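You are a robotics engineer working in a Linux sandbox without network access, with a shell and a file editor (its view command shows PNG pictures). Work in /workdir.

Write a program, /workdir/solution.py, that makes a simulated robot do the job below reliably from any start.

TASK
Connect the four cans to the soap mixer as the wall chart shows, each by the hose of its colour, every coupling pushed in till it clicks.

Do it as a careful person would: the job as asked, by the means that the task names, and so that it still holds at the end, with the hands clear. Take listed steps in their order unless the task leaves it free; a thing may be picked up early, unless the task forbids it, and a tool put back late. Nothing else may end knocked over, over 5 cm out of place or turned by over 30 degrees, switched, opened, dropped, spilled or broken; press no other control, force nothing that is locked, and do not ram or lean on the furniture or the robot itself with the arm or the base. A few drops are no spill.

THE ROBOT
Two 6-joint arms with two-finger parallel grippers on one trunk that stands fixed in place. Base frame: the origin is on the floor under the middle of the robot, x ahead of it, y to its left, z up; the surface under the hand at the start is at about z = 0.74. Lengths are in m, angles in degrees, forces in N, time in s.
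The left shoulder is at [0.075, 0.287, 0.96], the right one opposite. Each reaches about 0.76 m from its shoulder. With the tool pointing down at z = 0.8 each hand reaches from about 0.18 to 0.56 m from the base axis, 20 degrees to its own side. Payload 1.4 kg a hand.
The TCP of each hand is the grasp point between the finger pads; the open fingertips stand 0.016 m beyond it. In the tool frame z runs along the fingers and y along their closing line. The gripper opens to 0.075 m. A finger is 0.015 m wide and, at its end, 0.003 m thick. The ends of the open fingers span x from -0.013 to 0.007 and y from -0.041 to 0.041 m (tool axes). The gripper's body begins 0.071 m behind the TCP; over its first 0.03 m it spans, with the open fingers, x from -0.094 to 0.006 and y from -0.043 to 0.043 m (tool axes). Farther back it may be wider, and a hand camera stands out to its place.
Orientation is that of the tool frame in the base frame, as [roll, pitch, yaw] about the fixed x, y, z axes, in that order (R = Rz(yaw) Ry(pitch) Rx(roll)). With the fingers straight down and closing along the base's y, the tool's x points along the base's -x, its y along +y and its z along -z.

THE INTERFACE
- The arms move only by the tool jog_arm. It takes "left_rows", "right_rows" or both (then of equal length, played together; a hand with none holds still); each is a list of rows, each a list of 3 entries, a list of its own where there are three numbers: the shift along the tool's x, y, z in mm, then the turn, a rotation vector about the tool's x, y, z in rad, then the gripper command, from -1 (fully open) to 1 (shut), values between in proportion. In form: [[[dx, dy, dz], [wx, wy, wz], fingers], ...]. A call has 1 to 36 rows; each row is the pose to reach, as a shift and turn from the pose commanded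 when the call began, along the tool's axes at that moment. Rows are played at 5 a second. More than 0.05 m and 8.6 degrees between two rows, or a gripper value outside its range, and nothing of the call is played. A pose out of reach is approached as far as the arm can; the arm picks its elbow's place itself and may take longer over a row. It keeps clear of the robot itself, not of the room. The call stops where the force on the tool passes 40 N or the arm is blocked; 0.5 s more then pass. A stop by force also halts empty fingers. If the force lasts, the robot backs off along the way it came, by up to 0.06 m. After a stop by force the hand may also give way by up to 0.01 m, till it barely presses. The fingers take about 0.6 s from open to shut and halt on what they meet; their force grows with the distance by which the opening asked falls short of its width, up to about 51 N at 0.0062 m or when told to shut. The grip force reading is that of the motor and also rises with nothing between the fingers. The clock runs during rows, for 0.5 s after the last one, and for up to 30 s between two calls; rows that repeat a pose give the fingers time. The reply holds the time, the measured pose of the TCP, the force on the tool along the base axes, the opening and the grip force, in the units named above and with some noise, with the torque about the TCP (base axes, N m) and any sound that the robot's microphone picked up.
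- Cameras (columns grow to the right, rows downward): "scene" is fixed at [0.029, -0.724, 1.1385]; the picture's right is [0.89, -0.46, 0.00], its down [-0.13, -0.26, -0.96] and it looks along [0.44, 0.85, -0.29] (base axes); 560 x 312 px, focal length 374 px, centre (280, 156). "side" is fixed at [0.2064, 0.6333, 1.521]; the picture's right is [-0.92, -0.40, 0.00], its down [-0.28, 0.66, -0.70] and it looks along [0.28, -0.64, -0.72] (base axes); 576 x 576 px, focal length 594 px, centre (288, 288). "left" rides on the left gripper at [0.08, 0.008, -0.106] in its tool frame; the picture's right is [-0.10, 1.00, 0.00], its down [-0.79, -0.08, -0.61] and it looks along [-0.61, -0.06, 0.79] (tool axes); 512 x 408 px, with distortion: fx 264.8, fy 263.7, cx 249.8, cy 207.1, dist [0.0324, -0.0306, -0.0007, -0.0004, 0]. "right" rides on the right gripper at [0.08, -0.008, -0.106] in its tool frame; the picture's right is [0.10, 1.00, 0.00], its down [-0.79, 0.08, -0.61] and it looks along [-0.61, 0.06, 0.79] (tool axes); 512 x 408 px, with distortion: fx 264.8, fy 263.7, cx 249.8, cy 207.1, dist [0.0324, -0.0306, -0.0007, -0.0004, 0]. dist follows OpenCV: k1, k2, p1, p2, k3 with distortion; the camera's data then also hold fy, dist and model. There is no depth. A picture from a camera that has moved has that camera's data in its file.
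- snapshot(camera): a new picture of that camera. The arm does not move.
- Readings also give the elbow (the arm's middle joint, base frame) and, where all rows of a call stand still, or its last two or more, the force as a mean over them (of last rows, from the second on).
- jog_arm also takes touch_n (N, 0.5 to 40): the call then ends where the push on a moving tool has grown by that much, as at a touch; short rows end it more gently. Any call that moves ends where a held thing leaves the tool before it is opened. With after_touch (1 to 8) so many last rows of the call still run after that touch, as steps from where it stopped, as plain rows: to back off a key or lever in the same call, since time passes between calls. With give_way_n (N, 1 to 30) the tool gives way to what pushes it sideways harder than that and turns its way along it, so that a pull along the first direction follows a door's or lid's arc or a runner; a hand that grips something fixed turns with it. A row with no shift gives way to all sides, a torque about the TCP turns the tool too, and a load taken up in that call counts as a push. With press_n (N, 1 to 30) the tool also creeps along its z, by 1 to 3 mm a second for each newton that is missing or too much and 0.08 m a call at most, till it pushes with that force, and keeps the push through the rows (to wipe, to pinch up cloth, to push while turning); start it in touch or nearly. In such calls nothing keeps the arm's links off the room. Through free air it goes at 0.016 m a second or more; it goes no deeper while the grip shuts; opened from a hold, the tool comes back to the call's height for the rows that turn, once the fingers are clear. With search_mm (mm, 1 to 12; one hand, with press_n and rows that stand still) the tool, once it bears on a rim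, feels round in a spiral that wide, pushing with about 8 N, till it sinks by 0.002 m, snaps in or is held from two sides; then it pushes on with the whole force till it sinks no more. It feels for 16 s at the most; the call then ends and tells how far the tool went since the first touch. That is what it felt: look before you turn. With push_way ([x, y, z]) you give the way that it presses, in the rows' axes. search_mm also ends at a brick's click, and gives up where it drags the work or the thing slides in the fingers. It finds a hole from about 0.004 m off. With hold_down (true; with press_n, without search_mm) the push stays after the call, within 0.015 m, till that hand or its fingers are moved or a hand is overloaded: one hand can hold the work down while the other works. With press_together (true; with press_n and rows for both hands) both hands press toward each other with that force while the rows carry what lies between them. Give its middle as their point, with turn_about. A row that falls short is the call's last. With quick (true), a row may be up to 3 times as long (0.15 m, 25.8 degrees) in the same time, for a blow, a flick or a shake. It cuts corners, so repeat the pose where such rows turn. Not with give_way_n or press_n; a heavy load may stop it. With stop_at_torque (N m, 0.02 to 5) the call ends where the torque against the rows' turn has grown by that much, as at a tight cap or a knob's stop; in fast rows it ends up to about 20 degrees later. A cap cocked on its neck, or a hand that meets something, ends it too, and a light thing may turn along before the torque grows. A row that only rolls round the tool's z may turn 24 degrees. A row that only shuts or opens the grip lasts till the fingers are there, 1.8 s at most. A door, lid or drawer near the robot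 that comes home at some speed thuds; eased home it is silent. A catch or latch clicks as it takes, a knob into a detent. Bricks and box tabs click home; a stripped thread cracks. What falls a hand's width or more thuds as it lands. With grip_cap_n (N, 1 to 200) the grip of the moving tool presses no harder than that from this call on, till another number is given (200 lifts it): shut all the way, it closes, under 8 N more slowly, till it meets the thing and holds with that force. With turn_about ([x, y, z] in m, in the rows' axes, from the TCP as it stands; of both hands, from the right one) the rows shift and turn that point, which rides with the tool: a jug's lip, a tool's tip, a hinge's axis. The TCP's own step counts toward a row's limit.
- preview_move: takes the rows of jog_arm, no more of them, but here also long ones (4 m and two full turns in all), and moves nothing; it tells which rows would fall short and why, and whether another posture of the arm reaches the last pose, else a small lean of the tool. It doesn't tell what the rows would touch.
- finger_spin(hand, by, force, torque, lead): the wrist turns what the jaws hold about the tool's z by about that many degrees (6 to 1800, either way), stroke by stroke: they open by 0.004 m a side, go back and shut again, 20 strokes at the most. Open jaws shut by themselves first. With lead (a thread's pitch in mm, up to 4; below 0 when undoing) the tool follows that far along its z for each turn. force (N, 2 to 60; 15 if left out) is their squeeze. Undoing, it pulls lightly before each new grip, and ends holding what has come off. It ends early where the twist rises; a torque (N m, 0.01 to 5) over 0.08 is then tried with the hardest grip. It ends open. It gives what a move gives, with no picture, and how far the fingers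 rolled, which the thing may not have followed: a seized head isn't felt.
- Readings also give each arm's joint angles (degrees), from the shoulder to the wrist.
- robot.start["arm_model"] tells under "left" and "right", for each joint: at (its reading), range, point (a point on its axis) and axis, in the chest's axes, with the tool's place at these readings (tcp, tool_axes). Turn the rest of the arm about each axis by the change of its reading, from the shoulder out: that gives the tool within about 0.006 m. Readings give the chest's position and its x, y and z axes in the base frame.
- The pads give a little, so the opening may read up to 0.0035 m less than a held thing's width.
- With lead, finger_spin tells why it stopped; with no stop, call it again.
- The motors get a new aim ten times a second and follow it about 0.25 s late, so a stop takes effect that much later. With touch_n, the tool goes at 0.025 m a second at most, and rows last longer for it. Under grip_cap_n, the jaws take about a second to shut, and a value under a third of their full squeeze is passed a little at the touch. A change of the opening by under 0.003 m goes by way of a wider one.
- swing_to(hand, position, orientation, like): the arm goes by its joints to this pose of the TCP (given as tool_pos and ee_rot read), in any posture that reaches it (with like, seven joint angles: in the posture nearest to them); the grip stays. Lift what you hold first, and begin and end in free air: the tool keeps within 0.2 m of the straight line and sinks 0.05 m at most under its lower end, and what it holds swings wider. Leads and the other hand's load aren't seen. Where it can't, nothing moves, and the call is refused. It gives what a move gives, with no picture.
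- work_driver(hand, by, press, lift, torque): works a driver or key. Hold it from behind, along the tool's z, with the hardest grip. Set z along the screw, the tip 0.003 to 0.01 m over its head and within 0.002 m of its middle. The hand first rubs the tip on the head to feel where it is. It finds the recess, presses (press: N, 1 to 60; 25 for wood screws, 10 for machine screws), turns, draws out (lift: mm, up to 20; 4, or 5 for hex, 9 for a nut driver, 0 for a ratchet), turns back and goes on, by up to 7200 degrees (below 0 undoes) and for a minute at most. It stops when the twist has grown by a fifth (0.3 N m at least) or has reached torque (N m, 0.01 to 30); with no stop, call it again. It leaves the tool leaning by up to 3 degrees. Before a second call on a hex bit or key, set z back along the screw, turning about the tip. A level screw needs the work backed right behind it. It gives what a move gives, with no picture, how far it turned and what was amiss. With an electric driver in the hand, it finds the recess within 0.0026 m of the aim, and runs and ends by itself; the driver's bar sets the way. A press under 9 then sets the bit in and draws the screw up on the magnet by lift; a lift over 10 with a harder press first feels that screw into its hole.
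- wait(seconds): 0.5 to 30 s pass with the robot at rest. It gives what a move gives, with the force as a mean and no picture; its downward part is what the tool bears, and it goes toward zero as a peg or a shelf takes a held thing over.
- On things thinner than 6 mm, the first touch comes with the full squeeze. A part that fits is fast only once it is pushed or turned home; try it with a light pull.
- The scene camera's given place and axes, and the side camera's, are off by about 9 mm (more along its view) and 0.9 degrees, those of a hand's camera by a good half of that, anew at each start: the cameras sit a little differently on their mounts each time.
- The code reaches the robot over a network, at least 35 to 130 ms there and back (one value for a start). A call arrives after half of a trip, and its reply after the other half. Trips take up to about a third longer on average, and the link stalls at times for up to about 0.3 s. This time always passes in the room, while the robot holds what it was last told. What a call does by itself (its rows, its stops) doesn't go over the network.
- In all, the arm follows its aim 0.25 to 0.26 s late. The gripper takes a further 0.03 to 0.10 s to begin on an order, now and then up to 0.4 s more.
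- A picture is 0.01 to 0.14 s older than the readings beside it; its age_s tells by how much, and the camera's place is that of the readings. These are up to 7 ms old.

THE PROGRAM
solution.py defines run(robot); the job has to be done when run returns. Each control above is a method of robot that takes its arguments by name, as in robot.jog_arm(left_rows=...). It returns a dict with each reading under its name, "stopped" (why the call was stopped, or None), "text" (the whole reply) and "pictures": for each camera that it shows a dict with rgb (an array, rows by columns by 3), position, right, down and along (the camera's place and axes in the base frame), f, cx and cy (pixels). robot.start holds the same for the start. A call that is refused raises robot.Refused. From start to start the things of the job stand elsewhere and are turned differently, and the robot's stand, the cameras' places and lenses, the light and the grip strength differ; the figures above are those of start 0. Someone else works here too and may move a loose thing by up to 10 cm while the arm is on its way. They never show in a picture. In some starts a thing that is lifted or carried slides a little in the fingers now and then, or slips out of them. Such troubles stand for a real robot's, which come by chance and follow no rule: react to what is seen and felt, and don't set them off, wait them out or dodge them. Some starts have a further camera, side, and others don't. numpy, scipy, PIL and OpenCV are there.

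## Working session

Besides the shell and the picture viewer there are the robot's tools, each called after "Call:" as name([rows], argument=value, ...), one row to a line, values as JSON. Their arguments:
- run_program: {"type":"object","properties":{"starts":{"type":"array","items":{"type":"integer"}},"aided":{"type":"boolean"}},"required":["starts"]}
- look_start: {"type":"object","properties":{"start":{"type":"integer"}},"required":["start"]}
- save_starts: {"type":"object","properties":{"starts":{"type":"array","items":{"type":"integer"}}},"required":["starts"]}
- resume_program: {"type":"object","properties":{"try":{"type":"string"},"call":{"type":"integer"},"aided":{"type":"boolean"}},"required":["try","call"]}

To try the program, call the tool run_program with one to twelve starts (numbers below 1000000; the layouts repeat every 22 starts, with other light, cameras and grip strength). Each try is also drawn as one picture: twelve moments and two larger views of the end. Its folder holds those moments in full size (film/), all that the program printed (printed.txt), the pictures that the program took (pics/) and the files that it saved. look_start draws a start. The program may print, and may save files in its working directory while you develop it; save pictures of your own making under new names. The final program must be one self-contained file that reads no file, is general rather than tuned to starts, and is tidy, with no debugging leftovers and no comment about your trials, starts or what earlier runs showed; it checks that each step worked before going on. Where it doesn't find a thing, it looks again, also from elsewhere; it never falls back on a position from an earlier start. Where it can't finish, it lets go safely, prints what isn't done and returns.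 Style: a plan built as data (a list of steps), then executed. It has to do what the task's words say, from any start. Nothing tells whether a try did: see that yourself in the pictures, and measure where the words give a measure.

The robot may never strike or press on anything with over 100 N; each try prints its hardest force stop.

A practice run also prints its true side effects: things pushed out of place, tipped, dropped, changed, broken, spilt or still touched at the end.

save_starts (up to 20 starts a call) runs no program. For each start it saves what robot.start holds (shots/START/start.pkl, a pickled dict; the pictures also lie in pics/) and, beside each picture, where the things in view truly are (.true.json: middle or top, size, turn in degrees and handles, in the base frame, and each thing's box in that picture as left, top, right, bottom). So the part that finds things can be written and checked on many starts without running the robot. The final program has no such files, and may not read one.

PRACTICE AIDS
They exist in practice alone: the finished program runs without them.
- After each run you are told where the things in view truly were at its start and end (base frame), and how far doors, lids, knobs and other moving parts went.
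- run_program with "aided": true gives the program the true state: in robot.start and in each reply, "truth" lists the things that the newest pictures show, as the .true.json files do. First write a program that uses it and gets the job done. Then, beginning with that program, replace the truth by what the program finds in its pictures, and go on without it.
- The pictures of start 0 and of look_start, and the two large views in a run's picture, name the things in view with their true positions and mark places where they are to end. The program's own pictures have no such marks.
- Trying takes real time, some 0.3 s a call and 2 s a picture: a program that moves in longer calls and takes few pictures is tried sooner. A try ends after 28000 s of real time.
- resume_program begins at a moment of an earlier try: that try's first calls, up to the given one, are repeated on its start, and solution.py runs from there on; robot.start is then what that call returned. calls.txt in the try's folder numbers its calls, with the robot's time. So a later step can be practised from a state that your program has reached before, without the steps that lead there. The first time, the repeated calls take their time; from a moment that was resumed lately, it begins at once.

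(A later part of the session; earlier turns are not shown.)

```bash
cd /workdir && cat src/20_vision.py src/22_couplings.py
```

```text
# ---------------------------------------------------------------- pictures

class View:
    """A picture with its camera's place and lens."""

    def __init__(self, picture):
        self.rgb = np.ascontiguousarray(picture["rgb"], np.float32)
        self.position = np.array(picture["position"], float)
        self.axes = Rotation.from_matrix(np.array([picture[k] for k in ("right", "down", "along")]).T).as_matrix()
        self.focal = np.array([picture["f"], picture.get("fy", picture["f"])], float)
        self.middle = np.array([picture["cx"], picture["cy"]], float)
        self.dist = np.array(picture.get("dist", np.zeros(5)), float)
        self.hidden = np.zeros(self.rgb.shape[:2], np.uint8)
        self.smooth = cv2.GaussianBlur(self.rgb, (0, 0), 0.7)
        hue, saturation, value = cv2.split(cv2.cvtColor(self.smooth, cv2.COLOR_RGB2HSV))
        self.masks = {colour: (abs(wrap((hue - h) * DEG)) < spread * DEG) & (saturation > least) & (value > 35)
                      for colour, (h, spread, least) in COLOURS.items()}
        grey = self.rgb.min(2)
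        self.metal = np.clip(4 * (grey / (cv2.medianBlur(np.uint8(grey), 31) + 5.0) - 1.1), 0, 1) * (saturation < 0.35)

    def other_hoses(self, colour):
        others = np.any([mask for name, mask in self.masks.items() if name != colour], 0)
        return cv2.dilate(np.uint8(others), np.ones((3, 3)))

    def distort(self, flat):
        x, y = flat[..., 0], flat[..., 1]
        k1, k2, p1, p2, k3 = self.dist
        r2 = np.minimum(x * x + y * y, 2.0)
        gain = 1 + r2 * (k1 + r2 * (k2 + r2 * k3)) + np.clip(2 * (p1 * y + p2 * x), -0.1, 0.1)
        return np.stack([x * gain + p2 * r2, y * gain + p1 * r2], -1)

    def pixel(self, points):
        seen = (np.asarray(points) - self.position) @ self.axes
        return self.distort(seen[..., :2] / np.maximum(seen[..., 2:], 0.01)) * self.focal + self.middle

    def on_plane(self, pixels, point, normal):
        """Where the rays through these pixels meet a plane."""
        flat = goal = (np.asarray(pixels, float) - self.middle) / self.focal
        for _ in range(4):
            flat = flat + goal - self.distort(flat)
        rays = flat @ self.axes[:, :2].T + self.axes[:, 2]
        return self.position + rays * (((point - self.position) @ normal) / (rays @ normal))[..., None]

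    def scale(self, point):
        """Pixels per metre at that point."""
        return self.focal[0] / np.maximum((point - self.position) @ self.axes[:, 2], 0.01)

    def at(self, image, pixels, outside=0.0):
        pixels = np.asarray(pixels, np.float32)
        return cv2.remap(np.asarray(image, np.float32), pixels[..., 0], pixels[..., 1], cv2.INTER_LINEAR,
                         borderValue=outside)

    def sample(self, image, points, outside=0.0):
        return self.at(image, self.pixel(points), outside)

    def shows(self, points):
        """Which of these points are in the picture and not behind the camera's own gripper."""
        return self.sample(self.hidden, np.reshape(points, (1, -1, 3)), 1.0)[0] < 0.5


def best_match(scores):
    """The highest score and its (column, row), between the pixels."""
    row, column = np.unravel_index(scores.argmax(), scores.shape)
    place = np.array([column, row], float)
    for k, line in enumerate((scores[row, max(column - 1, 0):column + 2], scores[max(row - 1, 0):row + 2, column])):
        if len(line) == 3:
            place[k] += 0.5 * (line[2] - line[0]) / (2 * line[1] - line[0] - line[2] + 1e-9)
    return scores[row, column], place


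def guess_rack(views):
    """Roughly the rack's place and each can's colour, by a vote of the coloured caps and labels in all views."""
    step = 0.01
    x, y = np.meshgrid(np.arange(-0.3, 1.2, step), np.arange(-1.1, 1.1, step))
    votes = {}
    for colour, (depth, height) in itertools.product(COLOURS, ((0.0, 0.11), (0.042, 0.16))):
        points = np.dstack([x, y, np.full_like(x, BENCH_Z + height)])
        seen = [v.sample(cv2.morphologyEx(np.uint8(v.masks[colour]), cv2.MORPH_OPEN, np.ones((3, 3))), points)
                for v in views]
        votes[colour, depth] = sum(np.minimum(cv2.GaussianBlur(s, (0, 0), 2.0), 0.6) ** 0.7 for s in seen)
    within_reach = (np.hypot(x, y) > 0.3) & (np.hypot(x, y) < 0.8)
    best = (-1.0, None, None)
    for heading in np.arange(-90, 91, 3) * DEG:
        support = {}
        for port, ((colour, depth), vote) in itertools.product(CAN_PORTS, votes.items()):
            shift = rot([0, 0, heading]) @ [depth, PORT_Y[port] + depth / 2, 0] / step
            moved = cv2.warpAffine(vote, np.array([[1, 0, -shift[0]], [0, 1, -shift[1]]]), x.shape[::-1])
            support[port, colour] = support.get((port, colour), 0) + moved
        support = {key: np.sqrt(vote) for key, vote in support.items()}
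        facing = within_reach & (x * np.cos(heading) + y * np.sin(heading) > 0.3)
        for order in itertools.permutations(COLOURS):
            total = sum(support[key] for key in zip(CAN_PORTS, order)) * facing
            k = total.argmax()
            if total.flat[k] > best[0]:
                best = (total.flat[k], [x.flat[k], y.flat[k], BENCH_Z, heading], dict(zip(CAN_PORTS, order)))
    return best[1:]


def find_port(view, rack, index, reach, colour=None):
    """The pixel of a free port's middle within reach of where it is expected, or None."""
    step, half, port = 0.0007, 22, rack.port(index)
    span = np.arange(-half - int(reach / step), half + int(reach / step) + 1) * step
    points = rack.point(0.0, PORT_Y[index] + span[None, :], PORT_Z + span[:, None])
    if not view.shows(points[::half, ::half]).any() or unit(port - view.position) @ rack.inward < 0.35:
        return None
    pixels = view.pixel(points)
    face, tint = view.at(view.rgb, pixels).min(2), view.at(view.masks[colour], pixels) if colour else None
    matches = []
    for size in np.exp(np.arange(-int(reach / 0.022), int(reach / 0.022) + 1) * 0.06):
        radius = np.hypot(*np.mgrid[-half:half + 1, -half:half + 1]) * step / size
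        pattern = np.select([radius < 0.0042, radius < 0.0075, radius < 0.013], [0.2, 0.9, 0.2 if colour else 0.7], 1.0)
        pattern = cv2.GaussianBlur(np.float32(pattern), (0, 0), 0.9 / view.scale(port) / step)
        scores = cv2.matchTemplate(face, pattern, cv2.TM_CCOEFF_NORMED)
        if colour:
            band = np.float32(abs(radius - 0.0103) < 0.0015)
            scores *= cv2.matchTemplate(tint, band / band.sum(), cv2.TM_CCORR) > 0.2
        matches.append(best_match(scores))
    score, place = max(matches, key=lambda match: match[0])
    aside, above = span[half] + place * step
    if score < 0.8 or max(abs(aside), abs(above)) > reach - 2 * step:
        return None
    return view.pixel(rack.point(0.0, PORT_Y[index] + aside, PORT_Z + above))


def find_fingertip(brightness, guess):
    """The pixel at the end of a dark finger before a bright background, or None."""
    zoom, left, top = 8, int(guess[0]) - 35, int(guess[1]) - 35
    patch = cv2.resize(brightness[top:top + 80, left:left + 70], None, fx=zoom, fy=zoom)
    dark = np.uint8(patch < (np.percentile(patch, 3) + np.percentile(patch, 75)) / 2)
    count, labels, stats, _ = cv2.connectedComponentsWithStats(dark)
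    if count < 2:
        return None
    rows, columns = np.nonzero(labels == 1 + stats[1:, cv2.CC_STAT_AREA].argmax())
    end = columns[rows < rows.min() + 1.5 * zoom]
    if rows.min() == 0 or rows.max() < len(patch) - 1 or not 2.5 * zoom < np.ptp(end) < 10 * zoom:
        return None
    return np.array([left + (end.mean() + 0.5) / zoom - 0.5, top + rows.min() / zoom - 0.5])


def outline_in(view, coupling, part):
    """The outline of a part of a coupling as pixels and as the points on it that they show."""
    points = coupling.surface(part)
    pixels = view.pixel(points)
    corners = cv2.convexHull(np.float32(pixels), returnPoints=False)[:, 0]
    return pixels[corners], points[corners]


def match_coupling(view, colour, point):
    """The level coupling near that point that fits the picture best, after its score (1 at best)."""
    scale, middle = view.scale(point), np.round(view.pixel(point))
    half, reach = int(0.05 * scale), int(0.014 * scale) + 1
    span = np.arange(-half - reach, half + reach + 1)
    pixels = middle + np.dstack(np.meshgrid(span, span))
    own = view.at(view.masks[colour], pixels)
    covered = view.at(view.hidden | view.other_hoses(colour), pixels, 1.0)
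    evidence, metal = np.maximum(own, 0.4 * covered), view.at(view.metal, pixels)
    brush = cv2.getStructuringElement(cv2.MORPH_ELLIPSE, (2 * int(0.004 * scale) + 3,) * 2)
    matches = []
    for heading in np.arange(0, 360, 10) * DEG:
        parts = np.zeros((4, 2 * half + 1, 2 * half + 1), np.float32)
        for canvas, part in zip(parts, (BODY, TAPER, HOSE_END, NIPPLE)):
            corners = outline_in(view, Coupling(point, level(heading)), part)[0] - middle + half
            cv2.fillConvexPoly(canvas, np.int32(corners * 16), 1.0, shift=4)
        inside, solid = parts[:3].max(0), parts[:2].max(0)
        around, nipple = cv2.dilate(parts[[0, 1, 3]].max(0), brush) * (1 - inside), parts[3] * (1 - solid)
        scores = cv2.matchTemplate(evidence, inside / inside.sum() - 1.5 * around / around.sum(), cv2.TM_CCORR)
        scores += 0.3 * cv2.matchTemplate(metal, nipple / max(nipple.sum(), parts[3].sum() / 2), cv2.TM_CCORR)
        matches.append((*best_match(scores), heading))
    score, place, heading = max(matches, key=lambda match: match[0])
    return score / 1.3, Coupling(view.on_plane(view.pixel(point) + place - reach, point, UP), level(heading))


def find_couplings(view, colour, possible):
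    """The couplings of that colour near the bench, at places that are possible, the likeliest first."""
    mask = np.uint8(view.masks[colour])
    bridged = cv2.morphologyEx(mask, cv2.MORPH_CLOSE, np.ones((13, 13))) & view.other_hoses(colour)
    thickness = cv2.distanceTransform(cv2.morphologyEx(mask | bridged, cv2.MORPH_CLOSE, np.ones((3, 3))), cv2.DIST_L2, 5)
    rows, columns = np.nonzero((thickness > 2) & (thickness >= cv2.dilate(thickness, np.ones((7, 7)))))
    points = view.on_plane(np.column_stack([columns, rows]), (BENCH_Z + RADIUS) * UP, UP)
    radii = thickness[rows, columns] / view.scale(points)
    tried, found = [], []
    for k in np.argsort(abs(radii - RADIUS)):
        if 0.0052 < radii[k] < 0.016 and possible(points[k]) and len(tried) < 8:
            if all(np.linalg.norm(points[k] - point) > 0.015 for point in tried):
                tried.append(points[k])
                found.append(match_coupling(view, colour, points[k]))
    couplings = []
    for score, coupling in sorted(found, key=lambda match: -match[0]):
        if score > 0.5 and all(np.linalg.norm(coupling.centre - other.centre) > 0.03 for other in couplings):
            couplings.append(coupling)
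            coupling.score = score
    return couplings


def visible_outline(view, coupling):
    """Points spread over the visible outline of a coupling's coloured part, and their normals in the picture."""
    outlines = [outline_in(view, coupling, part) for part in (BODY, TAPER, HOSE_END)]
    points, normals = [], []
    for k, (pixels, corners) in enumerate(outlines[:2]):
        others = [np.float32(other) for j, (other, _) in enumerate(outlines) if j != k]
        sides = np.roll(pixels, -1, 0) - pixels
        lengths = np.linalg.norm(sides, axis=1)
        ends = np.cumsum(lengths)
        for run in np.arange(0, ends[-1], 0.0015 * view.scale(coupling.centre)):
            n = np.searchsorted(ends, run)
            share = 1 - (ends[n] - run) / lengths[n]
            if all(cv2.pointPolygonTest(other, tuple(pixels[n] + share * sides[n]), True) < -1 for other in others):
                points.append(corners[n] + share * (corners[(n + 1) % len(corners)] - corners[n]))
                normals.append([sides[n, 1], -sides[n, 0]] / lengths[n])
    return np.array(points), np.array(normals)


def edge_strengths(view, colour, pixels, normals):
    """From 0 to 1, how clearly a thing of that colour ends at these pixels, looking along the normals."""
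    inside, outside = (np.log(view.at(view.smooth, pixels + side * normals) + 20) for side in (-1.0, 1.0))
    tint = cv2.cvtColor(np.float32([[[COLOURS[colour][0], 1, 1]]]), cv2.COLOR_HSV2RGB)[0, 0]
    tint = unit(tint - tint.mean())
    strength = np.maximum((inside - outside) @ tint + 0.2 * np.linalg.norm(inside - outside, axis=-1), 0)
    within = np.log(view.at(view.smooth, pixels - 2.5 * normals) + 20)
    strength *= np.clip(within @ tint / 0.2, 0, 1) * (1 - view.at(view.hidden, pixels, 1.0))
    return strength / (strength + 0.15)


def sharpen_edges(view, pixels, normals):
    """Moves edge pixels along their normals to where the colour changes fastest."""
    offsets = np.arange(-1.5, 2.1, 0.25)
    colours = view.at(view.smooth, pixels[:, None] + offsets[:, None] * normals[:, None])
    change = np.linalg.norm(colours[:, 4:] - colours[:, :-4], axis=2) ** 8.0 + 1e-9
    return pixels + (change @ offsets[2:-2] / change.sum(1))[:, None] * normals


def align_coupling(view, colour, coupling, reach):
    """The shift across the view, within reach, that lays a coupling's outline best on the picture's edges."""
    points, normals = visible_outline(view, coupling)
    span = np.arange(-12, 13) / 12 * reach * view.scale(coupling.centre)
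    shifts = np.dstack(np.meshgrid(span, span)).reshape(-1, 1, 2)
    best = shifts[edge_strengths(view, colour, view.pixel(points) + shifts, normals).mean(1).argmax(), 0]
    return view.on_plane(view.pixel(coupling.centre) + best, coupling.centre,
                         coupling.centre - view.position) - coupling.centre


def fit_coupling(view, colour, guess, spread, reach):
    """Fits a coupling's outline to a view. Returns the coupling and the share of its outline that is borne out.

    spread tells how far it may differ from the guess: along, across, up, in heading and in pitch.
    """
    frame = guess.frame()

    def unpack(scaled):
        values = scaled * spread
        return Coupling(guess.centre + frame @ values[:3], frame @ rot([0, -values[4], values[3]])[:, 0])

    def misses(scaled):
        moved = unpack(scaled)
        return ((view.pixel(moved.centre + local @ moved.frame().T) - edges) * normals).sum(1)

    scaled = np.r_[align_coupling(view, colour, guess, reach) @ frame, 0, 0] / spread
    for width in (4, 3, 3, 2, 2, 2):
        coupling = unpack(scaled)
        points, normals = visible_outline(view, coupling)
        local, offsets = (points - coupling.centre) @ coupling.frame(), np.linspace(-width, width, 33)
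        lines = view.pixel(points)[:, None] + offsets[:, None] * normals[:, None]
        strengths = edge_strengths(view, colour, lines, normals[:, None])
        best, strength = strengths.argmax(1), strengths.max(1)
        edges = sharpen_edges(view, lines[np.arange(len(lines)), best], normals)
        clear = (abs(offsets[best]) < width) & (strength > 0.2)
        scaled = solve(lambda values: 2 * strength * clear * misses(values), scaled, 2, 0.35 * width)
    return unpack(scaled), np.mean(clear & (abs(misses(scaled)) < 1))
```

```bash
cd /workdir && cat src/30_arm.py dev/lib0.py dev/common.py dev/off.py dev/lay.py
```

```text
# ---------------------------------------------------------------- the arms

JOINT_PLAY = np.radians([0.15, 0.12, 0.12, 0.2, 0.2, 0.2])
JOINT_OFFSET = np.radians([0.6, 0.5, 0.6, 2.8, 2.8, 2.8])
ROWS_PER_CALL, ROW_SHIFT, ROW_TURN = 26, 0.03, 6 * DEG
PALM = np.array(list(itertools.product((0.007, -0.094), (-0.045, 0.045), (-0.056, -0.1))))


def finger_points(opening):
    """The corners of both fingers in the tool frame."""
    x, z, thickness = FINGER.T
    finger = np.vstack([np.column_stack([x, opening / 2 + outer * thickness, z]) for outer in (0, 1)])
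    return finger, finger * [1, -1, 1]


class Arm:
    """One arm with its gripper and camera. Its poses are true ones: the readings plus the joints' offsets."""

    def __init__(self, robot, readings, side):
        self.robot, self.readings, self.side = robot, readings, side
        self.sign = 1 if side == "left" else -1
        self.kinematics = Kinematics(robot.start, side)
        self.offsets, self.play = np.zeros(6), np.zeros(6)
        self.opening = FULL_OPENING
        camera, (position, axes) = View(robot.start["pictures"][side]), self.read_pose()
        self.mount = (camera.position - position) @ axes, axes.T @ camera.axes

    def call(self, tool, **arguments):
        reply = getattr(self.robot, tool)(**arguments)
        self.readings.update(reply)
        return reply

    def read(self, name):
        return np.array(self.readings[f"{self.side}_{name}"], float)

    def read_pose(self):
        return self.read("tool_pos"), Rotation.from_euler("xyz", self.read("ee_rot"), degrees=True).as_matrix()

    def read_joints(self):
        """The joint readings, refined by the finer reading of the tool's pose."""
        joints, (position, axes) = np.radians(self.read("joint angles"))[Kinematics.JOINTS], self.read_pose()
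        tcp, tool, points, ways = self.kinematics.chain(joints)
        jacobian = np.hstack([np.cross(ways, tcp - np.array(points)), 0.1 * np.array(ways)]).T
        miss = np.r_[position + self.kinematics.base_shift - tcp, 0.1 * rotvec(axes @ tool.T)]
        return joints + np.linalg.solve(jacobian.T @ jacobian + 1e-4 * np.eye(6), jacobian.T @ miss)

    def joints(self):
        return self.read_joints() + self.offsets + self.play

    def set_errors(self, offsets, tcp_error):
        """Sets the joints' offsets, and how far the TCP lies from its reading in the first posture."""
        model, self.offsets = self.kinematics, offsets
        model.base_shift = model.base_shift + model.tcp + tcp_error - model.forward(model.at + offsets)[0]

    def pose(self):
        return self.kinematics.forward(self.joints())

    def follow(self, path, hold=1, **options):
        """Moves through these joint angles, with the fingers at self.opening. Returns the last reply."""
        fingers = float(np.clip(1 - 2 * self.opening / FULL_OPENING, -1, 1))
        poses = [self.kinematics.forward(joints - self.offsets - self.play) for joints in path + path[-1:] * hold]
        for first in range(0, len(poses), ROWS_PER_CALL):
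            position, axes = self.kinematics.forward(self.read_joints())
            rows = [[(1000 * (p - position) @ axes).tolist(), rotvec(axes.T @ r).tolist(), fingers]
                    for p, r in poses[first:first + ROWS_PER_CALL]]
            reply = self.call("jog_arm", **{f"{self.side}_rows": rows}, **options)
            if reply["stopped"]:
                break
        return reply

    def line(self, pose, step=0.02, start=None):
        """Joint angles along the straight line to that pose."""
        position, axes = start or self.pose()
        shift, turn = pose[0] - position, rotvec(pose[1] @ axes.T)
        count = 1 + int(max(np.linalg.norm(shift) / step, np.linalg.norm(turn) / ROW_TURN))
        path = [self.kinematics.inverse((position + shift * k / count, rot(turn * k / count) @ axes))
                for k in range(1, count + 1)]
        if any(joints is None for joints in path):
            raise Failed(f"a place is out of the {self.side} arm's reach")
        return path

    def sweep(self, start, end):
        """Joint angles evenly between start and end, close enough for rows."""
        poses = [self.kinematics.forward(joints) for joints in np.linspace(start, end, 7)]
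        count = max(max(np.linalg.norm(b[0] - a[0]) / ROW_SHIFT, np.linalg.norm(rotvec(a[1].T @ b[1])) / ROW_TURN)
                    for a, b in zip(poses, poses[1:]))
        return list(np.linspace(start, end, int(6 * count) + 2)[1:])

    def move(self, pose, step=0.02, **options):
        return self.follow(self.line(pose, step), **options)

    def shift(self, way, step=0.02, **options):
        position, axes = self.pose()
        return self.move((position + way, axes), step, **options)

    def settle(self, pose, tolerance=0.001, step=0.02):
        """Moves to a pose in free air and makes up for what the soft joints fall short."""
        for _ in range(4):
            if self.move(pose, step)["stopped"]:
                raise Failed(f"the {self.side} hand met something")
            if np.linalg.norm(self.pose()[0] - pose[0]) < tolerance:
                return

    def grip(self, opening):
        self.opening = opening
        self.follow([self.joints()], hold=3)
        return float(self.read("gripper_width"))

    def place_camera(self, view, errors):
        position, axes = self.kinematics.forward(view.joints + errors)
        view.position, view.axes = position + axes @ self.mount[0], axes @ self.mount[1]

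    def look(self):
        view = View(self.call("snapshot", camera=self.side)["pictures"][self.side])
        view.joints = self.read_joints()
        view.position, view.axes = self.mount
        for finger in finger_points(self.read("gripper_width")):
            for part in (finger[finger[:, 2] > -0.025], finger[finger[:, 2] < -0.011]):
                cv2.fillConvexPoly(view.hidden, cv2.convexHull(np.int32(np.round(view.pixel(part)))), 1)
        cv2.fillConvexPoly(view.hidden, cv2.convexHull(np.int32(view.pixel(PALM))), 1)
        self.place_camera(view, self.offsets + self.play)
        return view

    def calibrate_mount(self, views):
        """Finds where the camera sits on the gripper from the open fingertips; tells whether that worked."""
        view, (position, axes) = views[-1], self.mount
        tips = FINGERTIP + np.outer([-1, 1], [0, self.read("gripper_width") / 2 + 0.0015, 0])
        brightness = np.max([v.rgb.max(2) for v in views], 0)

        def tip_pixels(change):
            view.position, view.axes = position + change[:3], rot(change[3:]) @ axes
            return view.pixel(tips)

        seen = [find_fingertip(brightness, guess) for guess in tip_pixels(np.zeros(6))]
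        if any(tip is None for tip in seen):
            return False
        spread = np.repeat([0.004, 0.006], 3)
        scaled = solve(lambda values: (tip_pixels(values * spread) - seen).ravel() / 0.3, np.zeros(6))
        if scaled @ scaled > 28:
            return False
        self.mount = position + (scaled * spread)[:3], rot((scaled * spread)[3:]) @ axes
        return True


def port_misses(view, rack, ports):
    """How far the ports seen (index: pixel) lie from where the rack has them, in standard deviations."""
    places = np.array([rack.port(index) for index in ports])
    deviation = 0.3 + 0.0005 * view.scale(places)
    return ((view.pixel(places) - list(ports.values())) / deviation[:, None]).ravel()


def calibrate(arms, rough_place, sightings):
    """Fits the rack's place and the arms' errors to sightings (arm, view, ports). Returns the rack."""
    spread = np.concatenate([[0.03, 0.03, 0.002, 5 * DEG]] + [JOINT_OFFSET, [0.0025] * 3] * len(arms)
                            + [JOINT_PLAY] * len(sightings))

    def unpack(scaled):
        change, errors, plays = np.split(scaled * spread, [4, 4 + 9 * len(arms)])
        for arm, error in zip(arms, errors.reshape(-1, 9)):
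            arm.set_errors(error[:6], error[6:])
        for (arm, view, _), play in zip(sightings, plays.reshape(-1, 6)):
            arm.place_camera(view, arm.offsets + play)
        return Rack(rough_place + change)

    def misses(scaled):
        rack = unpack(scaled)
        return np.concatenate([port_misses(view, rack, ports) for _, view, ports in sightings])

    return unpack(solve(misses, np.zeros(len(spread))))



import pickle, time, builtins, traceback
_LOG=[]
def note(*a): _LOG.append(' '.join(str(x) for x in a))
np.set_printoptions(precision=4,suppress=True,linewidth=200)
class Rec:
    def __init__(s, robot):
        s.r=robot; s.log=[('start',{},robot.start)]; s.start=robot.start; s.Refused=robot.Refused; s.now=dict(robot.start); s.extra=[]
    def __getattr__(s,n):
        f=getattr(s.r,n)
        def g(**kw):
            out=f(**kw); s.log.append((n,kw,out)); s.now.update(out)
            h='left' if 'left_rows' in kw else 'right'
            if n=='jog_arm':
                rows=kw[h+'_rows']
                note('  #%d'%(len(s.log)-1),h,len(rows),np.round(rows[-1][0],1),'g%.2f'%rows[-1][2],{k:(np.round(v,2) if k=='push_way' else v) for k,v in kw.items() if 'rows' not in k} or '','t=',out.get('t'),out[h+'_tool_pos'],'F',out[h+'_wrist_force'],'w',out[h+'_gripper_width'],out[h+'_grip_force'],out[h+'_ee_rot'],(out.get('stopped') or '').split(';')[0],{k:v for k,v in out.items() if k not in s.start and k not in('stopped','text','taken') and 'allow' not in k and 'stopped' not in k and ('mean' not in k or h in k)} or '')
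            else: note('  #%d'%(len(s.log)-1),n,{k:v for k,v in kw.items() if 'rows' not in k})
            return out
        return g
    def dump(s):
        pickle.dump(s.log,open('log.pkl','wb')); pickle.dump(s.extra,open('extra.pkl','wb')); open('notes.txt','w').write('\n'.join(_LOG)+'\n')
OFF={'soap base can':.315,'water can':.185,'soap mixer':0,'colour can':-.185,'scent can':-.315}
def things(o):
    t=o['truth']; return t['things'] if isinstance(t,dict) else t
def true_place(T):
    for t in T:
        if t['name'] in OFF:
            h=np.radians(t['yaw']+90); n=level(h); l=np.cross(UP,n)
            c=np.array(t['centre'])-OFF[t['name']]*l-0.0425*n; return np.array([c[0],c[1],.74,h])
def true_couplings(T,colour):
    return sorted([Coupling(np.array(t['centre']),level(np.radians(t['yaw']+90))) for t in T if t['name']==colour+' coupling'],key=lambda k:-k.centre[1])
import pickle, json, glob, numpy as np, cv2
def load(s): return pickle.load(open(f'/workdir/shots/{s}/start.pkl','rb'))
def truth(s):
    out={}
    for f in glob.glob(f'/workdir/shots/{s}/pics/*.true.json'):
        for t in json.load(open(f))['things']:
            out[(t['name'],tuple(t.get('centre',t.get('top',[0]))))]=t
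    return list(out.values())
def save(name,img): cv2.imwrite('/workdir/view/'+name,np.ascontiguousarray(img[:,:,::-1]) if img.ndim==3 else img)
def grid(ims,n):
    h=max(i.shape[0] for i in ims); w=max(i.shape[1] for i in ims)
    r=(len(ims)+n-1)//n
    o=np.zeros((r*h,n*w,3),np.uint8)
    for k,i in enumerate(ims):
        if i.ndim==2: i=np.dstack([i]*3)
        o[k//n*h:k//n*h+i.shape[0],k%n*w:k%n*w+i.shape[1]]=i
    return o
def up(i,k): return cv2.resize(i,None,fx=k,fy=k,interpolation=cv2.INTER_CUBIC)
def log(run): return pickle.load(open(glob.glob(f'/workdir/runs/{run:03d}_*/log.pkl')[0],'rb'))
def pics(L): return {i:next(iter(o['pictures'].values())) for i,(n,kw,o) in enumerate(L) if n=='snapshot'}
def label(i,t):
    i=i.copy(); cv2.putText(i,str(t),(4,18),0,0.6,(255,0,255),2); return i
np.set_printoptions(precision=4,suppress=True,linewidth=200)
def log(run,s='*'): return pickle.load(open(glob.glob(f'/workdir/runs/{run:03d}_start{s}/log.pkl')[0],'rb'))
from common import *
import time
for f in sorted(glob.glob('/workdir/src/[0-8]*.py')): exec(compile(open(f).read(),f,'exec'))
class Replay:
    def __init__(s,L): s.L=L; s.start=L[0][2]; s.i=0; s.readings=dict(s.start); s.arms={h:Arm(s,s.readings,h) for h in('left','right')}
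    def snapshot(s,camera): return s.L[s.i][2]
    def view(s,i):
        s.i=i; j=i
        while 't' not in s.L[j][2]: j-=1
        s.readings.update(s.L[j][2]); a=s.arms[s.L[i][1]['camera']]; return a,a.look()
def gridded(v,o,a,b,ra,rb,s=0.0005,g=.02):
    A=np.arange(*ra,s); B=np.arange(*rb,s)
    im=np.uint8(v.sample(v.rgb,o+A[None,:,None]*np.array(a)+B[:,None,None]*np.array(b))).copy()
    for x in np.arange(np.ceil(ra[0]/g),ra[1]/g-1e-6):
        c=int((x*g-ra[0])/s); im[::3,c]=(0,255,255); cv2.putText(im,str(round(x*g*100)),(c,12),0,.4,(255,0,255))
    for x in np.arange(np.ceil(rb[0]/g),rb[1]/g-1e-6):
        c=int((x*g-rb[0])/s); im[c,::3]=(0,255,255); cv2.putText(im,str(round(x*g*100)),(0,c),0,.4,(255,0,255))
    return im
def calib4(s,verbose=True):
    L=log(4,s); P=pics(L); r=Replay(L); place,cols=guess_rack([View(p) for p in L[0][2]['pictures'].values()]); rack=Rack(place); S=[]
    for h in ('left','right'):
        ids=[i for i in P if L[i][1]['camera']==h]
        ok=r.arms[h].calibrate_mount([r.view(i)[1] for i in ids[:2]])
        for i in ids[1:5]:
            a,v=r.view(i); ports={}
            for idx,reach in ((CAN_PORTS,.1),(range(8),.02)):
                for k in idx:
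                    px=find_port(v,rack,k,reach,cols.get(k))
                    if px is not None: ports[k]=px
                if ports: rack=calibrate(list(r.arms.values()),np.array(place),S+[(a,v,ports)])
            if ports: S.append((a,v,ports))
            if verbose: print(ok,h,i,list(ports),end='; ')
    if verbose: print('\n',s,rack.origin,rack.heading/DEG,[np.round(a.offsets/DEG,1) for a in r.arms.values()],max(abs(port_misses(v,rack,p)).max() for a,v,p in S))
    return r,rack,cols,S
from off import *
OFF={'soap base can':.315,'water can':.185,'soap mixer':0,'colour can':-.185,'scent can':-.315}
def true_rack(T):
    for t in T:
        if t['name'] in OFF:
            h=np.radians(t['yaw']+90); n=level(h); l=np.cross(UP,n)
            c=np.array(t['centre'])-OFF[t['name']]*l-0.0425*n; return Rack([c[0],c[1],.74,h])
def true_couplings(T):
    out={c:[] for c in COLOURS}
    for t in T:
        if 'coupling' in t['name']: out[t['name'].split()[0]].append(Coupling(np.array(t['centre']),level(np.radians(t['yaw']+90))))
    return out
if __name__=='__main__':
  for s in [s for s in range(22) if s!=18]:
    T=truth(s); r=true_rack(T); cs=true_couplings(T)
    print(s,'rack %.3f %.3f %d'%(r.origin[0],r.origin[1],round(r.heading/DEG)),' | '.join(c[0]+' '+' '.join('(%d,%d,%d)'%(*np.round(r.local(k.centre)[:2]*100),round(wrap(heading_of(k.axis)-r.heading)/DEG)) for k in sorted(v,key=lambda k:-r.local(k.centre)[1])) for c,v in cs.items()))
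  print([t for t in truth(0) if 'blue' in t['name'] or 'mixer' in t['name']])
```

```bash
cd /workdir && cat dev/e3.py && cd dev && python3 lay.py && cat t_fit.py t_find.py && cat ../runs/005_start0/notes.txt | cut -c1-260 | tail -50
```

```text
def run(robot):
    r=Rec(robot); readings=dict(robot.start); arms={h:Arm(r,readings,h) for h in('left','right')}
    try:
        place=true_place(things(robot.start)); rack=Rack(place); cols=dict(zip(CAN_PORTS,COLOURS)); S=[]
        def go(a,p,R): return a.follow(a.sweep(a.joints(),a.kinematics.inverse((np.array(p,float),R))))
        def home(a): go(a,[0.3,0.33*a.sign,1.0],tool_axes(0,20*DEG))
        for a in arms.values(): home(a)
        for a in arms.values():
            s=a.sign; V=[]
            for p,hd,tl in (([0.42,0.2*s,1.15],-10,60),([0.36,0.22*s,1.02],-10,35),([0.34,0.25*s,1.02],0,0),(rack.point(-.12,.25*s,.12),-25,40),(rack.point(-.12,.15*s,.12),25,40),(rack.point(-.08,.05*s,.08),0,45)):
                go(a,p,tool_axes(hd*s*DEG,tl*DEG)); V.append(a.look())
            note('mount',a.calibrate_mount(V[:2]))
            for v in V[1:]:
                ports={}
                for idx,reach in ((CAN_PORTS,.08),(range(8),.02)):
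                    a.place_camera(v,a.offsets)
                    for k in idx:
                        px=find_port(v,rack,k,reach,cols.get(k))
                        if px is not None: ports[k]=px
                    if ports: calibrate(list(arms.values()),place,S+[(a,v,ports)])
                if ports: S.append((a,v,ports))
                note(list(ports),a.offsets/DEG)
            home(a)
        def show(colour):
            for t in things(r.now):
                if t['name']==colour+' coupling': note('     truth',t['centre'],t['yaw'],t['tilt'])
        def gp(c,tilt):
            return c.along(SHOULDER-(0.030 if tilt>30 else 0.016))+0.0085*UP,tool_axes(heading_of(c.axis),tilt*DEG)
        def pick(a,c,colour,tilt=45):
            p,R=gp(c,tilt); note('margin',a.kinematics.margin(a.kinematics.inverse((p,R)))/DEG)
            a.opening=0.036; go(a,p+.11*UP,R); a.look(); a.move((p+.06*UP,R)); a.look(); a.settle((p+.02*UP,R),.002); a.look()
            a.move((p-.008*UP,R),0.003,touch_n=7); a.look(); note('pose',a.pose()[0],p)
            a.grip(0); a.look(); show(colour); a.shift(0.08*UP); a.look(); show(colour); note('pose',a.pose()[0])
            return c.seen_from((p,R))
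        def lay(a,c,colour):
            p,R=gp(c,0); go(a,p+.05*UP,R); a.settle((p+.02*UP,R),.002); a.move((p-.008*UP,R),.003,touch_n=7); a.look(); show(colour); note('LAID')
        def letgo(a,colour): a.grip(.04); a.shift(.08*UP); a.look(); show(colour); r.snapshot(camera='side')
        def plug(a,held,k,colour,off=(0,0),**kw):
            R=tool_axes(rack.heading,45*DEG); tip=R@held.along(NIPPLE_END)
            at=lambda gap,dz=0:(rack.port(k)-gap*rack.inward+(dz+off[1])*UP+off[0]*rack.axes[:,1]-tip,R)
            go(a,*at(.09,.04)); a.look(); a.settle(at(.03,-.014),.003); a.look(); show(colour); a.settle(at(.01,-.014),.002); a.look(); show(colour)
            a.settle(at(.006),.002); a.look(); show(colour)
            for _ in range(1):
                c=min(true_couplings(things(r.now),colour),key=lambda c:np.linalg.norm(c.centre-rack.port(k)))
                d=rack.port(k)-.004*rack.inward+off[1]*UP+off[0]*rack.axes[:,1]-c.along(NIPPLE_END); note('corr',d)
                p,R2=a.pose(); a.settle((p+d,R2),0.0008); a.look(); show(colour)
            if kw: a.follow([a.joints()],hold=kw.pop('hold',3),push_way=(rack.inward@a.pose()[1]).tolist(),**kw)
            else:
                for i in range(16):
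                    o=a.shift(.002*rack.inward,hold=2)
                    if i%2 or 'heard' in o: a.look(); show(colour)
                    if 'heard' in o: break
            a.look(); show(colour); r.snapshot(camera='scene');  r.snapshot(camera='side')
            a.shift(-0.01*rack.inward,0.001,touch_n=12); a.look(); show(colour)
            a.grip(0.03); a.look(); show(colour); a.shift(0.04*UP-0.01*rack.inward); a.shift(0.08*UP-0.06*rack.inward); a.look(); r.snapshot(camera='side'); show(colour)
        L,R_=arms['left'],arms['right']; now=lambda c:true_couplings(things(r.now),c); C=lambda x,y,h:Coupling(np.array([x,y,.749]),level(h*DEG))
        r.snapshot(camera='side')
        pick(R_,now('green')[-1],'green',0); lay(R_,C(.40,-.25,0),'green'); letgo(R_,'green')
        plug(R_,pick(R_,now('green')[-1],'green'),7,'green')
        pick(R_,now('green')[0],'green',0); lay(R_,C(.42,0,0),'green'); letgo(R_,'green')
        plug(R_,pick(R_,now('green')[0],'green'),4,'green',off=(.003,0),press_n=12,hold=25); home(R_); r.snapshot(camera='side')
        pick(L,now('yellow')[0],'yellow',0); c=C(.40,.28,30); lay(L,c,'yellow'); L.grip(.023); L.look(); show('yellow')
        p,R=gp(c,45); L.move((p+.002*UP,R)); L.look(); show('yellow'); L.shift(-.008*UP,.002,touch_n=6); L.grip(0); L.look(); show('yellow'); L.shift(.08*UP)
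        plug(L,c.seen_from((p,R)),0,'yellow',off=(0,.004),press_n=12,search_mm=6); home(L); L.look(); r.snapshot(camera='side')
    except Exception:
        print(traceback.format_exc()[-900:])
    finally:
        r.dump()
0 rack 0.544 -0.005 0 y (-19,24,92) (-18,-27,-88) | b (-6,32,91) (-4,-19,-89) | r (-23,30,92) (-21,-21,-87) | g (-13,35,87) (-15,-16,-93)
1 rack 0.495 0.145 0 y (-20,22,91) (-19,-29,-89) | b (-6,24,85) (-9,-27,-93) | r (-27,30,90) (-27,-22,-90) | g (-11,33,89) (-5,-18,-85)
2 rack 0.544 0.045 0 y (-16,33,85) (-21,-18,-95) | b (-7,30,86) (-10,-21,-94) | r (-22,30,85) (-26,-21,-95) | g (-16,17,94) (-12,-34,-86)
3 rack 0.495 -0.005 0 y (-20,23,91) (-19,-29,-89) | b (-5,18,98) (-6,-34,-84) | r (-19,34,84) (-25,-17,-96) | g (-11,28,84) (-11,-23,-90)
4 rack 0.544 0.095 0 y (-11,35,82) (-19,-16,-98) | b (-7,22,92) (-4,-29,-86) | r (-24,29,91) (-23,-22,-89) | g (-6,34,82) (-13,-17,-98)
5 rack 0.495 0.045 0 y (-19,26,91) (-18,-25,-89) | b (-9,22,91) (-8,-29,-89) | r (-24,19,90) (-24,-32,-90) | g (-11,35,88) (-13,-16,-92)
6 rack 0.495 -0.005 0 y (-25,32,95) (-18,-18,-82) | b (-4,27,86) (-8,-24,-94) | r (-18,28,83) (-27,-23,-96) | g (-17,19,97) (-11,-32,-83)
7 rack 0.544 0.045 0 y (-11,34,85) (-20,-16,-100) | b (-5,17,80) (-13,-34,-100) | r (-25,22,90) (-25,-30,-90) | g (-16,38,83) (-14,-12,-104)
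8 rack 0.523 -0.318 -45 y (-19,26,88) (-20,-25,-92) | b (-7,32,91) (-6,-20,-89) | r (-24,29,89) (-25,-22,-91) | g (-12,21,90) (-12,-31,-90)
9 rack 0.495 -0.005 0 y (-5,17,89) (-6,-34,-91) | b (-10,31,94) (-7,-20,-86) | r (-27,22,92) (-25,-29,-88) | g (-14,18,89) (-14,-34,-91)
10 rack 0.544 -0.005 0 y (-18,35,91) (-18,-16,-89) | b (-7,26,90) (-7,-25,-90) | r (-22,23,85) (-26,-28,-95) | g (-14,23,93) (-11,-28,-87)
11 rack 0.544 -0.055 0 y (-11,33,84) (-17,-18,-96) | b (-11,16,95) (-6,-34,-85) | r (-23,29,90) (-24,-22,-90) | g (-5,23,109) (-15,-26,-108)
12 rack 0.495 0.145 0 y (-19,30,91) (-18,-21,-89) | b (-7,35,90) (-7,-16,-90) | r (-26,29,94) (-22,-22,-85) | g (-15,33,94) (-12,-18,-86)
13 rack 0.495 -0.005 0 y (-23,22,87) (-20,-28,-94) | b (-7,34,87) (-7,-18,-91) | r (-16,33,83) (-25,-18,-90) | g (-4,25,80) (-15,-26,-99)
14 rack 0.495 -0.005 0 y (-16,34,102) (-4,-16,-69) | b (-8,25,92) (-6,-26,-87) | r (-26,18,92) (-24,-34,-88) | g (-15,22,90) (-16,-29,-90)
15 rack 0.495 -0.055 0 y (-14,17,101) (-11,-34,-88) | b (-4,31,94) (-8,-19,-98) | r (-25,26,94) (-22,-25,-86) | g (-11,20,99) (-6,-31,-90)
16 rack 0.544 0.095 0 y (-11,32,71) (-23,-15,-135) | b (-4,33,82) (-11,-18,-98) | r (-19,28,84) (-25,-23,-96) | g (-10,20,74) (-20,-30,-105)
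17 rack 0.495 0.045 0 y (-19,26,90) (-19,-25,-90) | b (-5,26,87) (-7,-25,-92) | r (-24,21,89) (-25,-30,-91) | g (-14,35,100) (-3,-15,-66)
19 rack 0.495 0.045 0 y (-4,15,75) (-10,-35,-100) | b (-7,34,78) (-12,-17,-95) | r (-26,28,95) (-22,-23,-85) | g (-17,30,91) (-16,-21,-89)
20 rack 0.544 0.045 0 y (-20,29,92) (-18,-22,-88) | b (-9,15,94) (-5,-36,-86) | r (-23,22,92) (-21,-29,-88) | g (-6,32,89) (-7,-19,-93)
21 rack 0.495 0.045 0 y (-20,20,91) (-19,-31,-89) | b (-6,14,92) (-4,-37,-88) | r (-23,25,87) (-26,-26,-93) | g (-18,30,94) (-14,-21,-86)
[{'name': 'blue hose', 'centre': [0.495, 0.059, 0.744], 'corners': [[0.489, 0.291, 0.749], [0.501, -0.173, 0.749], [0.501, -0.173, 0.749], [0.489, 0.291, 0.749]], 'top_z': 0.749, 'box': [130, 183, 371, 214]}, {'name': 'blue coupling', 'centre': [0.489, 0.315, 0.749], 'size': [0.018, 0.018, 0.053], 'yaw': 1.0, 'tilt': 90, 'foot_top_z': [0.74, 0.758], 'box': [370, 179, 402, 190]}, {'name': 'blue coupling', 'centre': [0.501, -0.198, 0.749], 'size': [0.018, 0.018, 0.053], 'yaw': -179.0, 'tilt': 90, 'foot_top_z': [0.74, 0.758], 'box': [105, 208, 133, 219]}, {'name': 'soap mixer', 'centre': [0.588, -0.005, 0.826], 'size': [0.21, 0.085, 0.172], 'yaw': -90.0, 'tilt': 0, 'foot_top_z': [0.74, 0.912], 'box': [178, 217, 276, 307]}]
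from t_find import *
def calib(run,s,ids):
    L=log(run,s); r=Replay(L); rack=true_rack(truth(s%22)); place=np.r_[rack.origin,rack.heading]; cols=dict(zip(CAN_PORTS,COLOURS)); S=[]
    for h,I in zip(('left','right'),ids):
        r.arms[h].calibrate_mount([r.view(i)[1] for i in I[:2]])
        for i in I[1:]:
            a,v=r.view(i); ports={}
            for idx,reach in ((CAN_PORTS,.08),(range(8),.02)):
                for k in idx:
                    px=find_port(v,rack,k,reach,cols.get(k))
                    if px is not None: ports[k]=px
                if ports: rack=calibrate(list(r.arms.values()),place,S+[(a,v,ports)])
            if ports: S.append((a,v,ports))
    print("rack",(np.r_[rack.origin,rack.heading]-place)*1000); return L,r,rack

def tc(L,i,col):
    t=L[i][2]['truth']; t=t['things'] if isinstance(t,dict) else t
    return [(Coupling(np.array(x['centre']),level(np.radians(x['yaw']+90))),x['tilt']) for x in t if x['name']==col+' coupling']
if __name__=='__main__':
  ims=[]
  for run,seqs in ((6,[(31,33,35,37,39,41),(48,53,55,57,61,68)]),(5,[(35,35,40,42,48,58)])):
    L,r,rack=calib(run,0,[(4,6,8,10,12,14),(17,19,21,23,25,27)])
    for seq in seqs:
        V=[]; g=None
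        for n,i in enumerate(seq):
            a,v=r.view(i); c,tilt=min(tc(L,i,'green'),key=lambda c:np.linalg.norm(c[0].centre-a.pose()[0])); t=time.time()
            if n==0: g=min(find_couplings(v,'green',lambda p:np.linalg.norm(p-c.centre)<.12) or [c],key=lambda f:np.linalg.norm(f.centre-c.centre)); print(match_coupling(v,'green',c.centre)); mk=np.uint8(v.masks['green'])[::-1,::-1]*255
            if n<4: V.append(v); g,q=fit_coupling(V,'green',g,[.005,.005,.004,.2,.15]); held=g.seen_from(a.pose()); held.centre[1]=0; held.axis[1]=0
            else: g,q=fit_coupling([v],'green',held.carried_to(a.pose()),[.003,.0005,.003,.02,.1])
            h=g.seen_from(a.pose()); ht=c.seen_from(a.pose())
            print(run,i,'err',(g.centre-c.centre)@c.frame()*1000,'dh %.1f pitch %.1f/%d q %.2f t %.1f'%(wrap(heading_of(g.axis)-heading_of(c.axis))/DEG,np.arcsin(g.axis[2])/DEG,90-tilt,q,time.time()-t),h.centre*1000)
            ims.append(label(crop(v,g,k=4,h=40),i))
    if run==6:
        for i,col in ((59,'red'),(59,'yellow'),(48,'yellow')):
            a,v=r.view(i); c=min(tc(L,i,col),key=lambda c:c[0].centre[1])[0]; g,q=fit_coupling([v],col,c,[.005,.005,.004,.2,.15]); print(col,(g.centre-c.centre)*1000,q); ims.append(crop(v,g,k=4,h=40))
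            if col=='red': big=gridded(v,g.centre,g.axis,unit(cross(g.axis,g.centre-v.position)),(-.035,.035),(-.016,.016),.0001,.005)
        a,v=r.view(33); hid=np.uint8(v.rgb); hid[cv2.Canny(v.hidden*255,1,1)>0]=(255,0,255)
  save('a.png',grid([grid(ims,6),np.hstack([cv2.copyMakeBorder(big,0,408-len(big),0,0,0),hid,np.dstack([mk]*3)])],1)[:1280+410])
from lay import *
import sys
class Start:
    def __init__(s,st): s.start=st
    def snapshot(s,camera): return {'pictures':s.start['pictures']}
def draw(v,cs,im=None,k=1,col=(255,0,255)):
    im=up(np.uint8(v.rgb),k) if im is None else im
    for c in cs:
        for part in (BODY,TAPER,NIPPLE): cv2.polylines(im,[np.int32(((outline_in(v,c,part)[0]+.5)*k-.5)*16)],True,col,1,cv2.LINE_AA,4)
    return im
def crop(v,c,cs=None,k=5,h=32):
    im=draw(v,[c] if cs is None else cs,k=k); p=np.int32(np.clip(v.pixel(c.centre),0,[511,407]))*k; im=cv2.copyMakeBorder(im,h*k,h*k,h*k,h*k,0)
    return im[p[1]:p[1]+2*h*k,p[0]:p[0]+2*h*k][::-1,::-1].copy()
if __name__=='__main__':
    E=[]; bad=[]; n=0; t=time.time()
    for s in range(40):
        st=load(s); T=truth(s); rack=true_rack(T); cs=true_couplings(T)
        if rack is None: continue
        for h in ('left','right'):
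            a=Arm(Start(st),dict(st),h); v=a.look()
            for col in COLOURS:
                F=find_couplings(v,col,lambda p:-.4<rack.local(p)[0]<0 and abs(rack.local(p)[1])<.5)
                for f in F:
                    g,q=fit_coupling([v],col,f,[.005,.005,.002,.2,.05])
                    c=min(cs[col],key=lambda c:np.linalg.norm(c.centre-f.centre)); d=np.linalg.norm(c.centre-f.centre); dh=wrap(heading_of(g.axis)-heading_of(c.axis))/DEG
                    if d>.05 or abs(dh)>12: bad.append(label(crop(v,g),'F%d %s %.2f %.2f %d'%(s,col[0],f.score,q,dh)))
                    else: E.append((f.score,q,dh,list(COLOURS).index(col)))
                for c in cs[col]:
                    px=v.pixel(c.centre)
                    if 40<px[0]<470 and 30<px[1]<150 and not any(np.linalg.norm(c.centre-f.centre)<.05 for f in F): bad.append(label(crop(v,c,[]),'M%d %s'%(s,col[0])))
    E=np.array(E); print(len(E),len(bad),time.time()-t)
    for k in range(4): print(np.percentile(E[E[:,3]==k,:3],[2,10,50,90,98],axis=0).T)
    save('a.png',grid(bad[:24],6))
left_ee_rot: [175.8, 43.2, -90.9]
left_wrist_force: [0.0, -0.5, 1.1]
left_ft_torque: [-0.01, 0.03, 0.02]
left_gripper_width: 0.0394
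left_grip_force: 0.1
left_joint angles: [19.2, 29.2, 0.0, 127.1, 45.1, 128.6, 117.6]
left_elbow: [0.2, 0.251, 1.19]
right_tool_pos: [0.3042, -0.3318, 0.9949]
right_ee_rot: [178.8, 20.4, 179.7]
right_wrist_force: [0.1, 0.2, -0.5]
right_ft_torque: [-0.01, 0.01, 0.0]
right_gripper_width: 0.0749
right_grip_force: 0.1
right_joint angles: [-8.8, -14.7, 0.0, 113.9, 60.7, 85.9, -8.0]
right_elbow: [0.0141, -0.2929, 1.2149]
left joints allow a turn about the tool's z of: [250.0, 0.0]
chest position: [-0.0001, 0.0001, 0.9599]
chest axes: [[1.0, 0.0, 0.0], [0.0, 1.0, 0.0], [0.0, 0.0, 1.0]]
pose [0.3126 0.2893 0.7825]
  #101 left 2 [-0.7  0.  -0.7] g-0.07  t= 130.2 [0.3084, 0.2912, 0.7703] F [0.8, -1.3, 0.8] w 0.0394 0.0  {"left joints allow a turn about the tool's z of": [250.0, 0.0]}
  #102 left 4 [0. 0. 0.] g1.00  t= 132.0 [0.3081, 0.2929, 0.7718] F [-0.6, 0.2, 2.7] w 0.0 38.9  {'left_mean force': [-0.99, 0.07, 2.68], 'right_mean force': [0.17, 0.28, 0.25], "left joints allow a turn about the tool's z of": [250.0, 0.0]}
  #103 snapshot {'camera': 'left'}
     truth [0.311, 0.297, 0.749] 3.0 90
     truth [0.333, -0.216, 0.749] -178.0 90
  #104 left 5 [-55.4   1.5 -58.7] g1.00  t= 133.8 [0.3115, 0.2926, 0.8492] F [0.2, -1.5, -1.5] w 0.0 39.9  {"left joints allow a turn about the tool's z of": [250.0, 0.0]}
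  #105 snapshot {'camera': 'left'}
     truth [0.311, 0.297, 0.749] 3.0 90
     truth [0.333, -0.216, 0.749] -178.0 90
pose [0.3122 0.292  0.8607]
  #106 left 18 [ 170.9  -97.  -141.5] g1.00  t= 138.2 [0.4139, 0.0744, 0.8321] F [-2.6, 2.4, 2.4] w 0.0 39.0  {"left joints allow a turn about the tool's z of": [150.0, -80.0]}
  #107 snapshot {'camera': 'left'}
  #108 left 6 [-4.4  1.8 82.7] g1.00  t= 140.2 [0.4733, 0.076, 0.7728] F [-4.7, 1.7, 2.2] w 0.0 39.3  {"left joints allow a turn about the tool's z of": [150.0, -90.0]}
  #109 left 2 [-0.8  0.9 -1.2] g1.00  t= 141.2 [0.474, 0.077, 0.7729] F [1.4, -1.5, -0.9] w 0.0 39.0  {"left joints allow a turn about the tool's z of": [150.0, -90.0]}
  #110 left 2 [-0.2 -0.1 -1.6] g1.00  t= 142.3 [0.4719, 0.0765, 0.7736] F [2.8, -2.0, -2.3] w 0.0 39.3  {"left joints allow a turn about the tool's z of": [150.0, -90.0]}
  #111 left 2 [-1.3  0.4  0.3] g1.00  t= 143.3 [0.4745, 0.0762, 0.7757] F [-0.6, 1.1, -2.9] w 0.0 39.3  {"left joints allow a turn about the tool's z of": [150.0, -90.0]}
  #112 snapshot {'camera': 'left'}
     truth [0.311, 0.297, 0.749] 3.0 90
     truth [0.333, -0.216, 0.749] -178.0 90
  #113 left 2 [-12.    1.1  14.3] g1.00  t= 144.5 [0.4947, 0.077, 0.7767] F [-4.3, 2.0, 1.7] w 0.0 39.3  {"left joints allow a turn about the tool's z of": [140.0, -90.0]}
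  #114 left 2 [3.4 0.3 1.2] g1.00  t= 145.6 [0.4927, 0.0762, 0.7732] F [-0.2, 0.5, 2.4] w 0.0 39.4  {"left joints allow a turn about the tool's z of": [140.0, -90.0]}
  #115 left 2 [-0.4  1.   0. ] g1.00  t= 146.6 [0.4924, 0.0774, 0.7725] F [-3.5, 2.1, 1.8] w 0.0 39.3  {"left joints allow a turn about the tool's z of": [140.0, -90.0]}
  #116 left 2 [-1.1 -0.2 -0.3] g1.00  t= 147.7 [0.4921, 0.0785, 0.7721] F [-1.6, 1.0, -0.6] w 0.0 39.1  {"left joints allow a turn about the tool's z of": [140.0, -90.0]}
  #117 snapshot {'camera': 'left'}
     truth [0.311, 0.297, 0.749] 3.0 90
     truth [0.333, -0.216, 0.749] -178.0 90
  #118 left 2 [-13.   -1.3  -6.2] g1.00  t= 148.8 [0.4977, 0.0775, 0.7849] F [0.5, -1.0, -2.8] w 0.0 38.9  {"left joints allow a turn about the tool's z of": [140.0, -90.0]}
  #119 snapshot {'camera': 'left'}
     truth [0.311, 0.297, 0.749] 3.0 90
     truth [0.333, -0.216, 0.749] -178.0 90
corr [ 0.2289 -0.2515  0.048 ]
```

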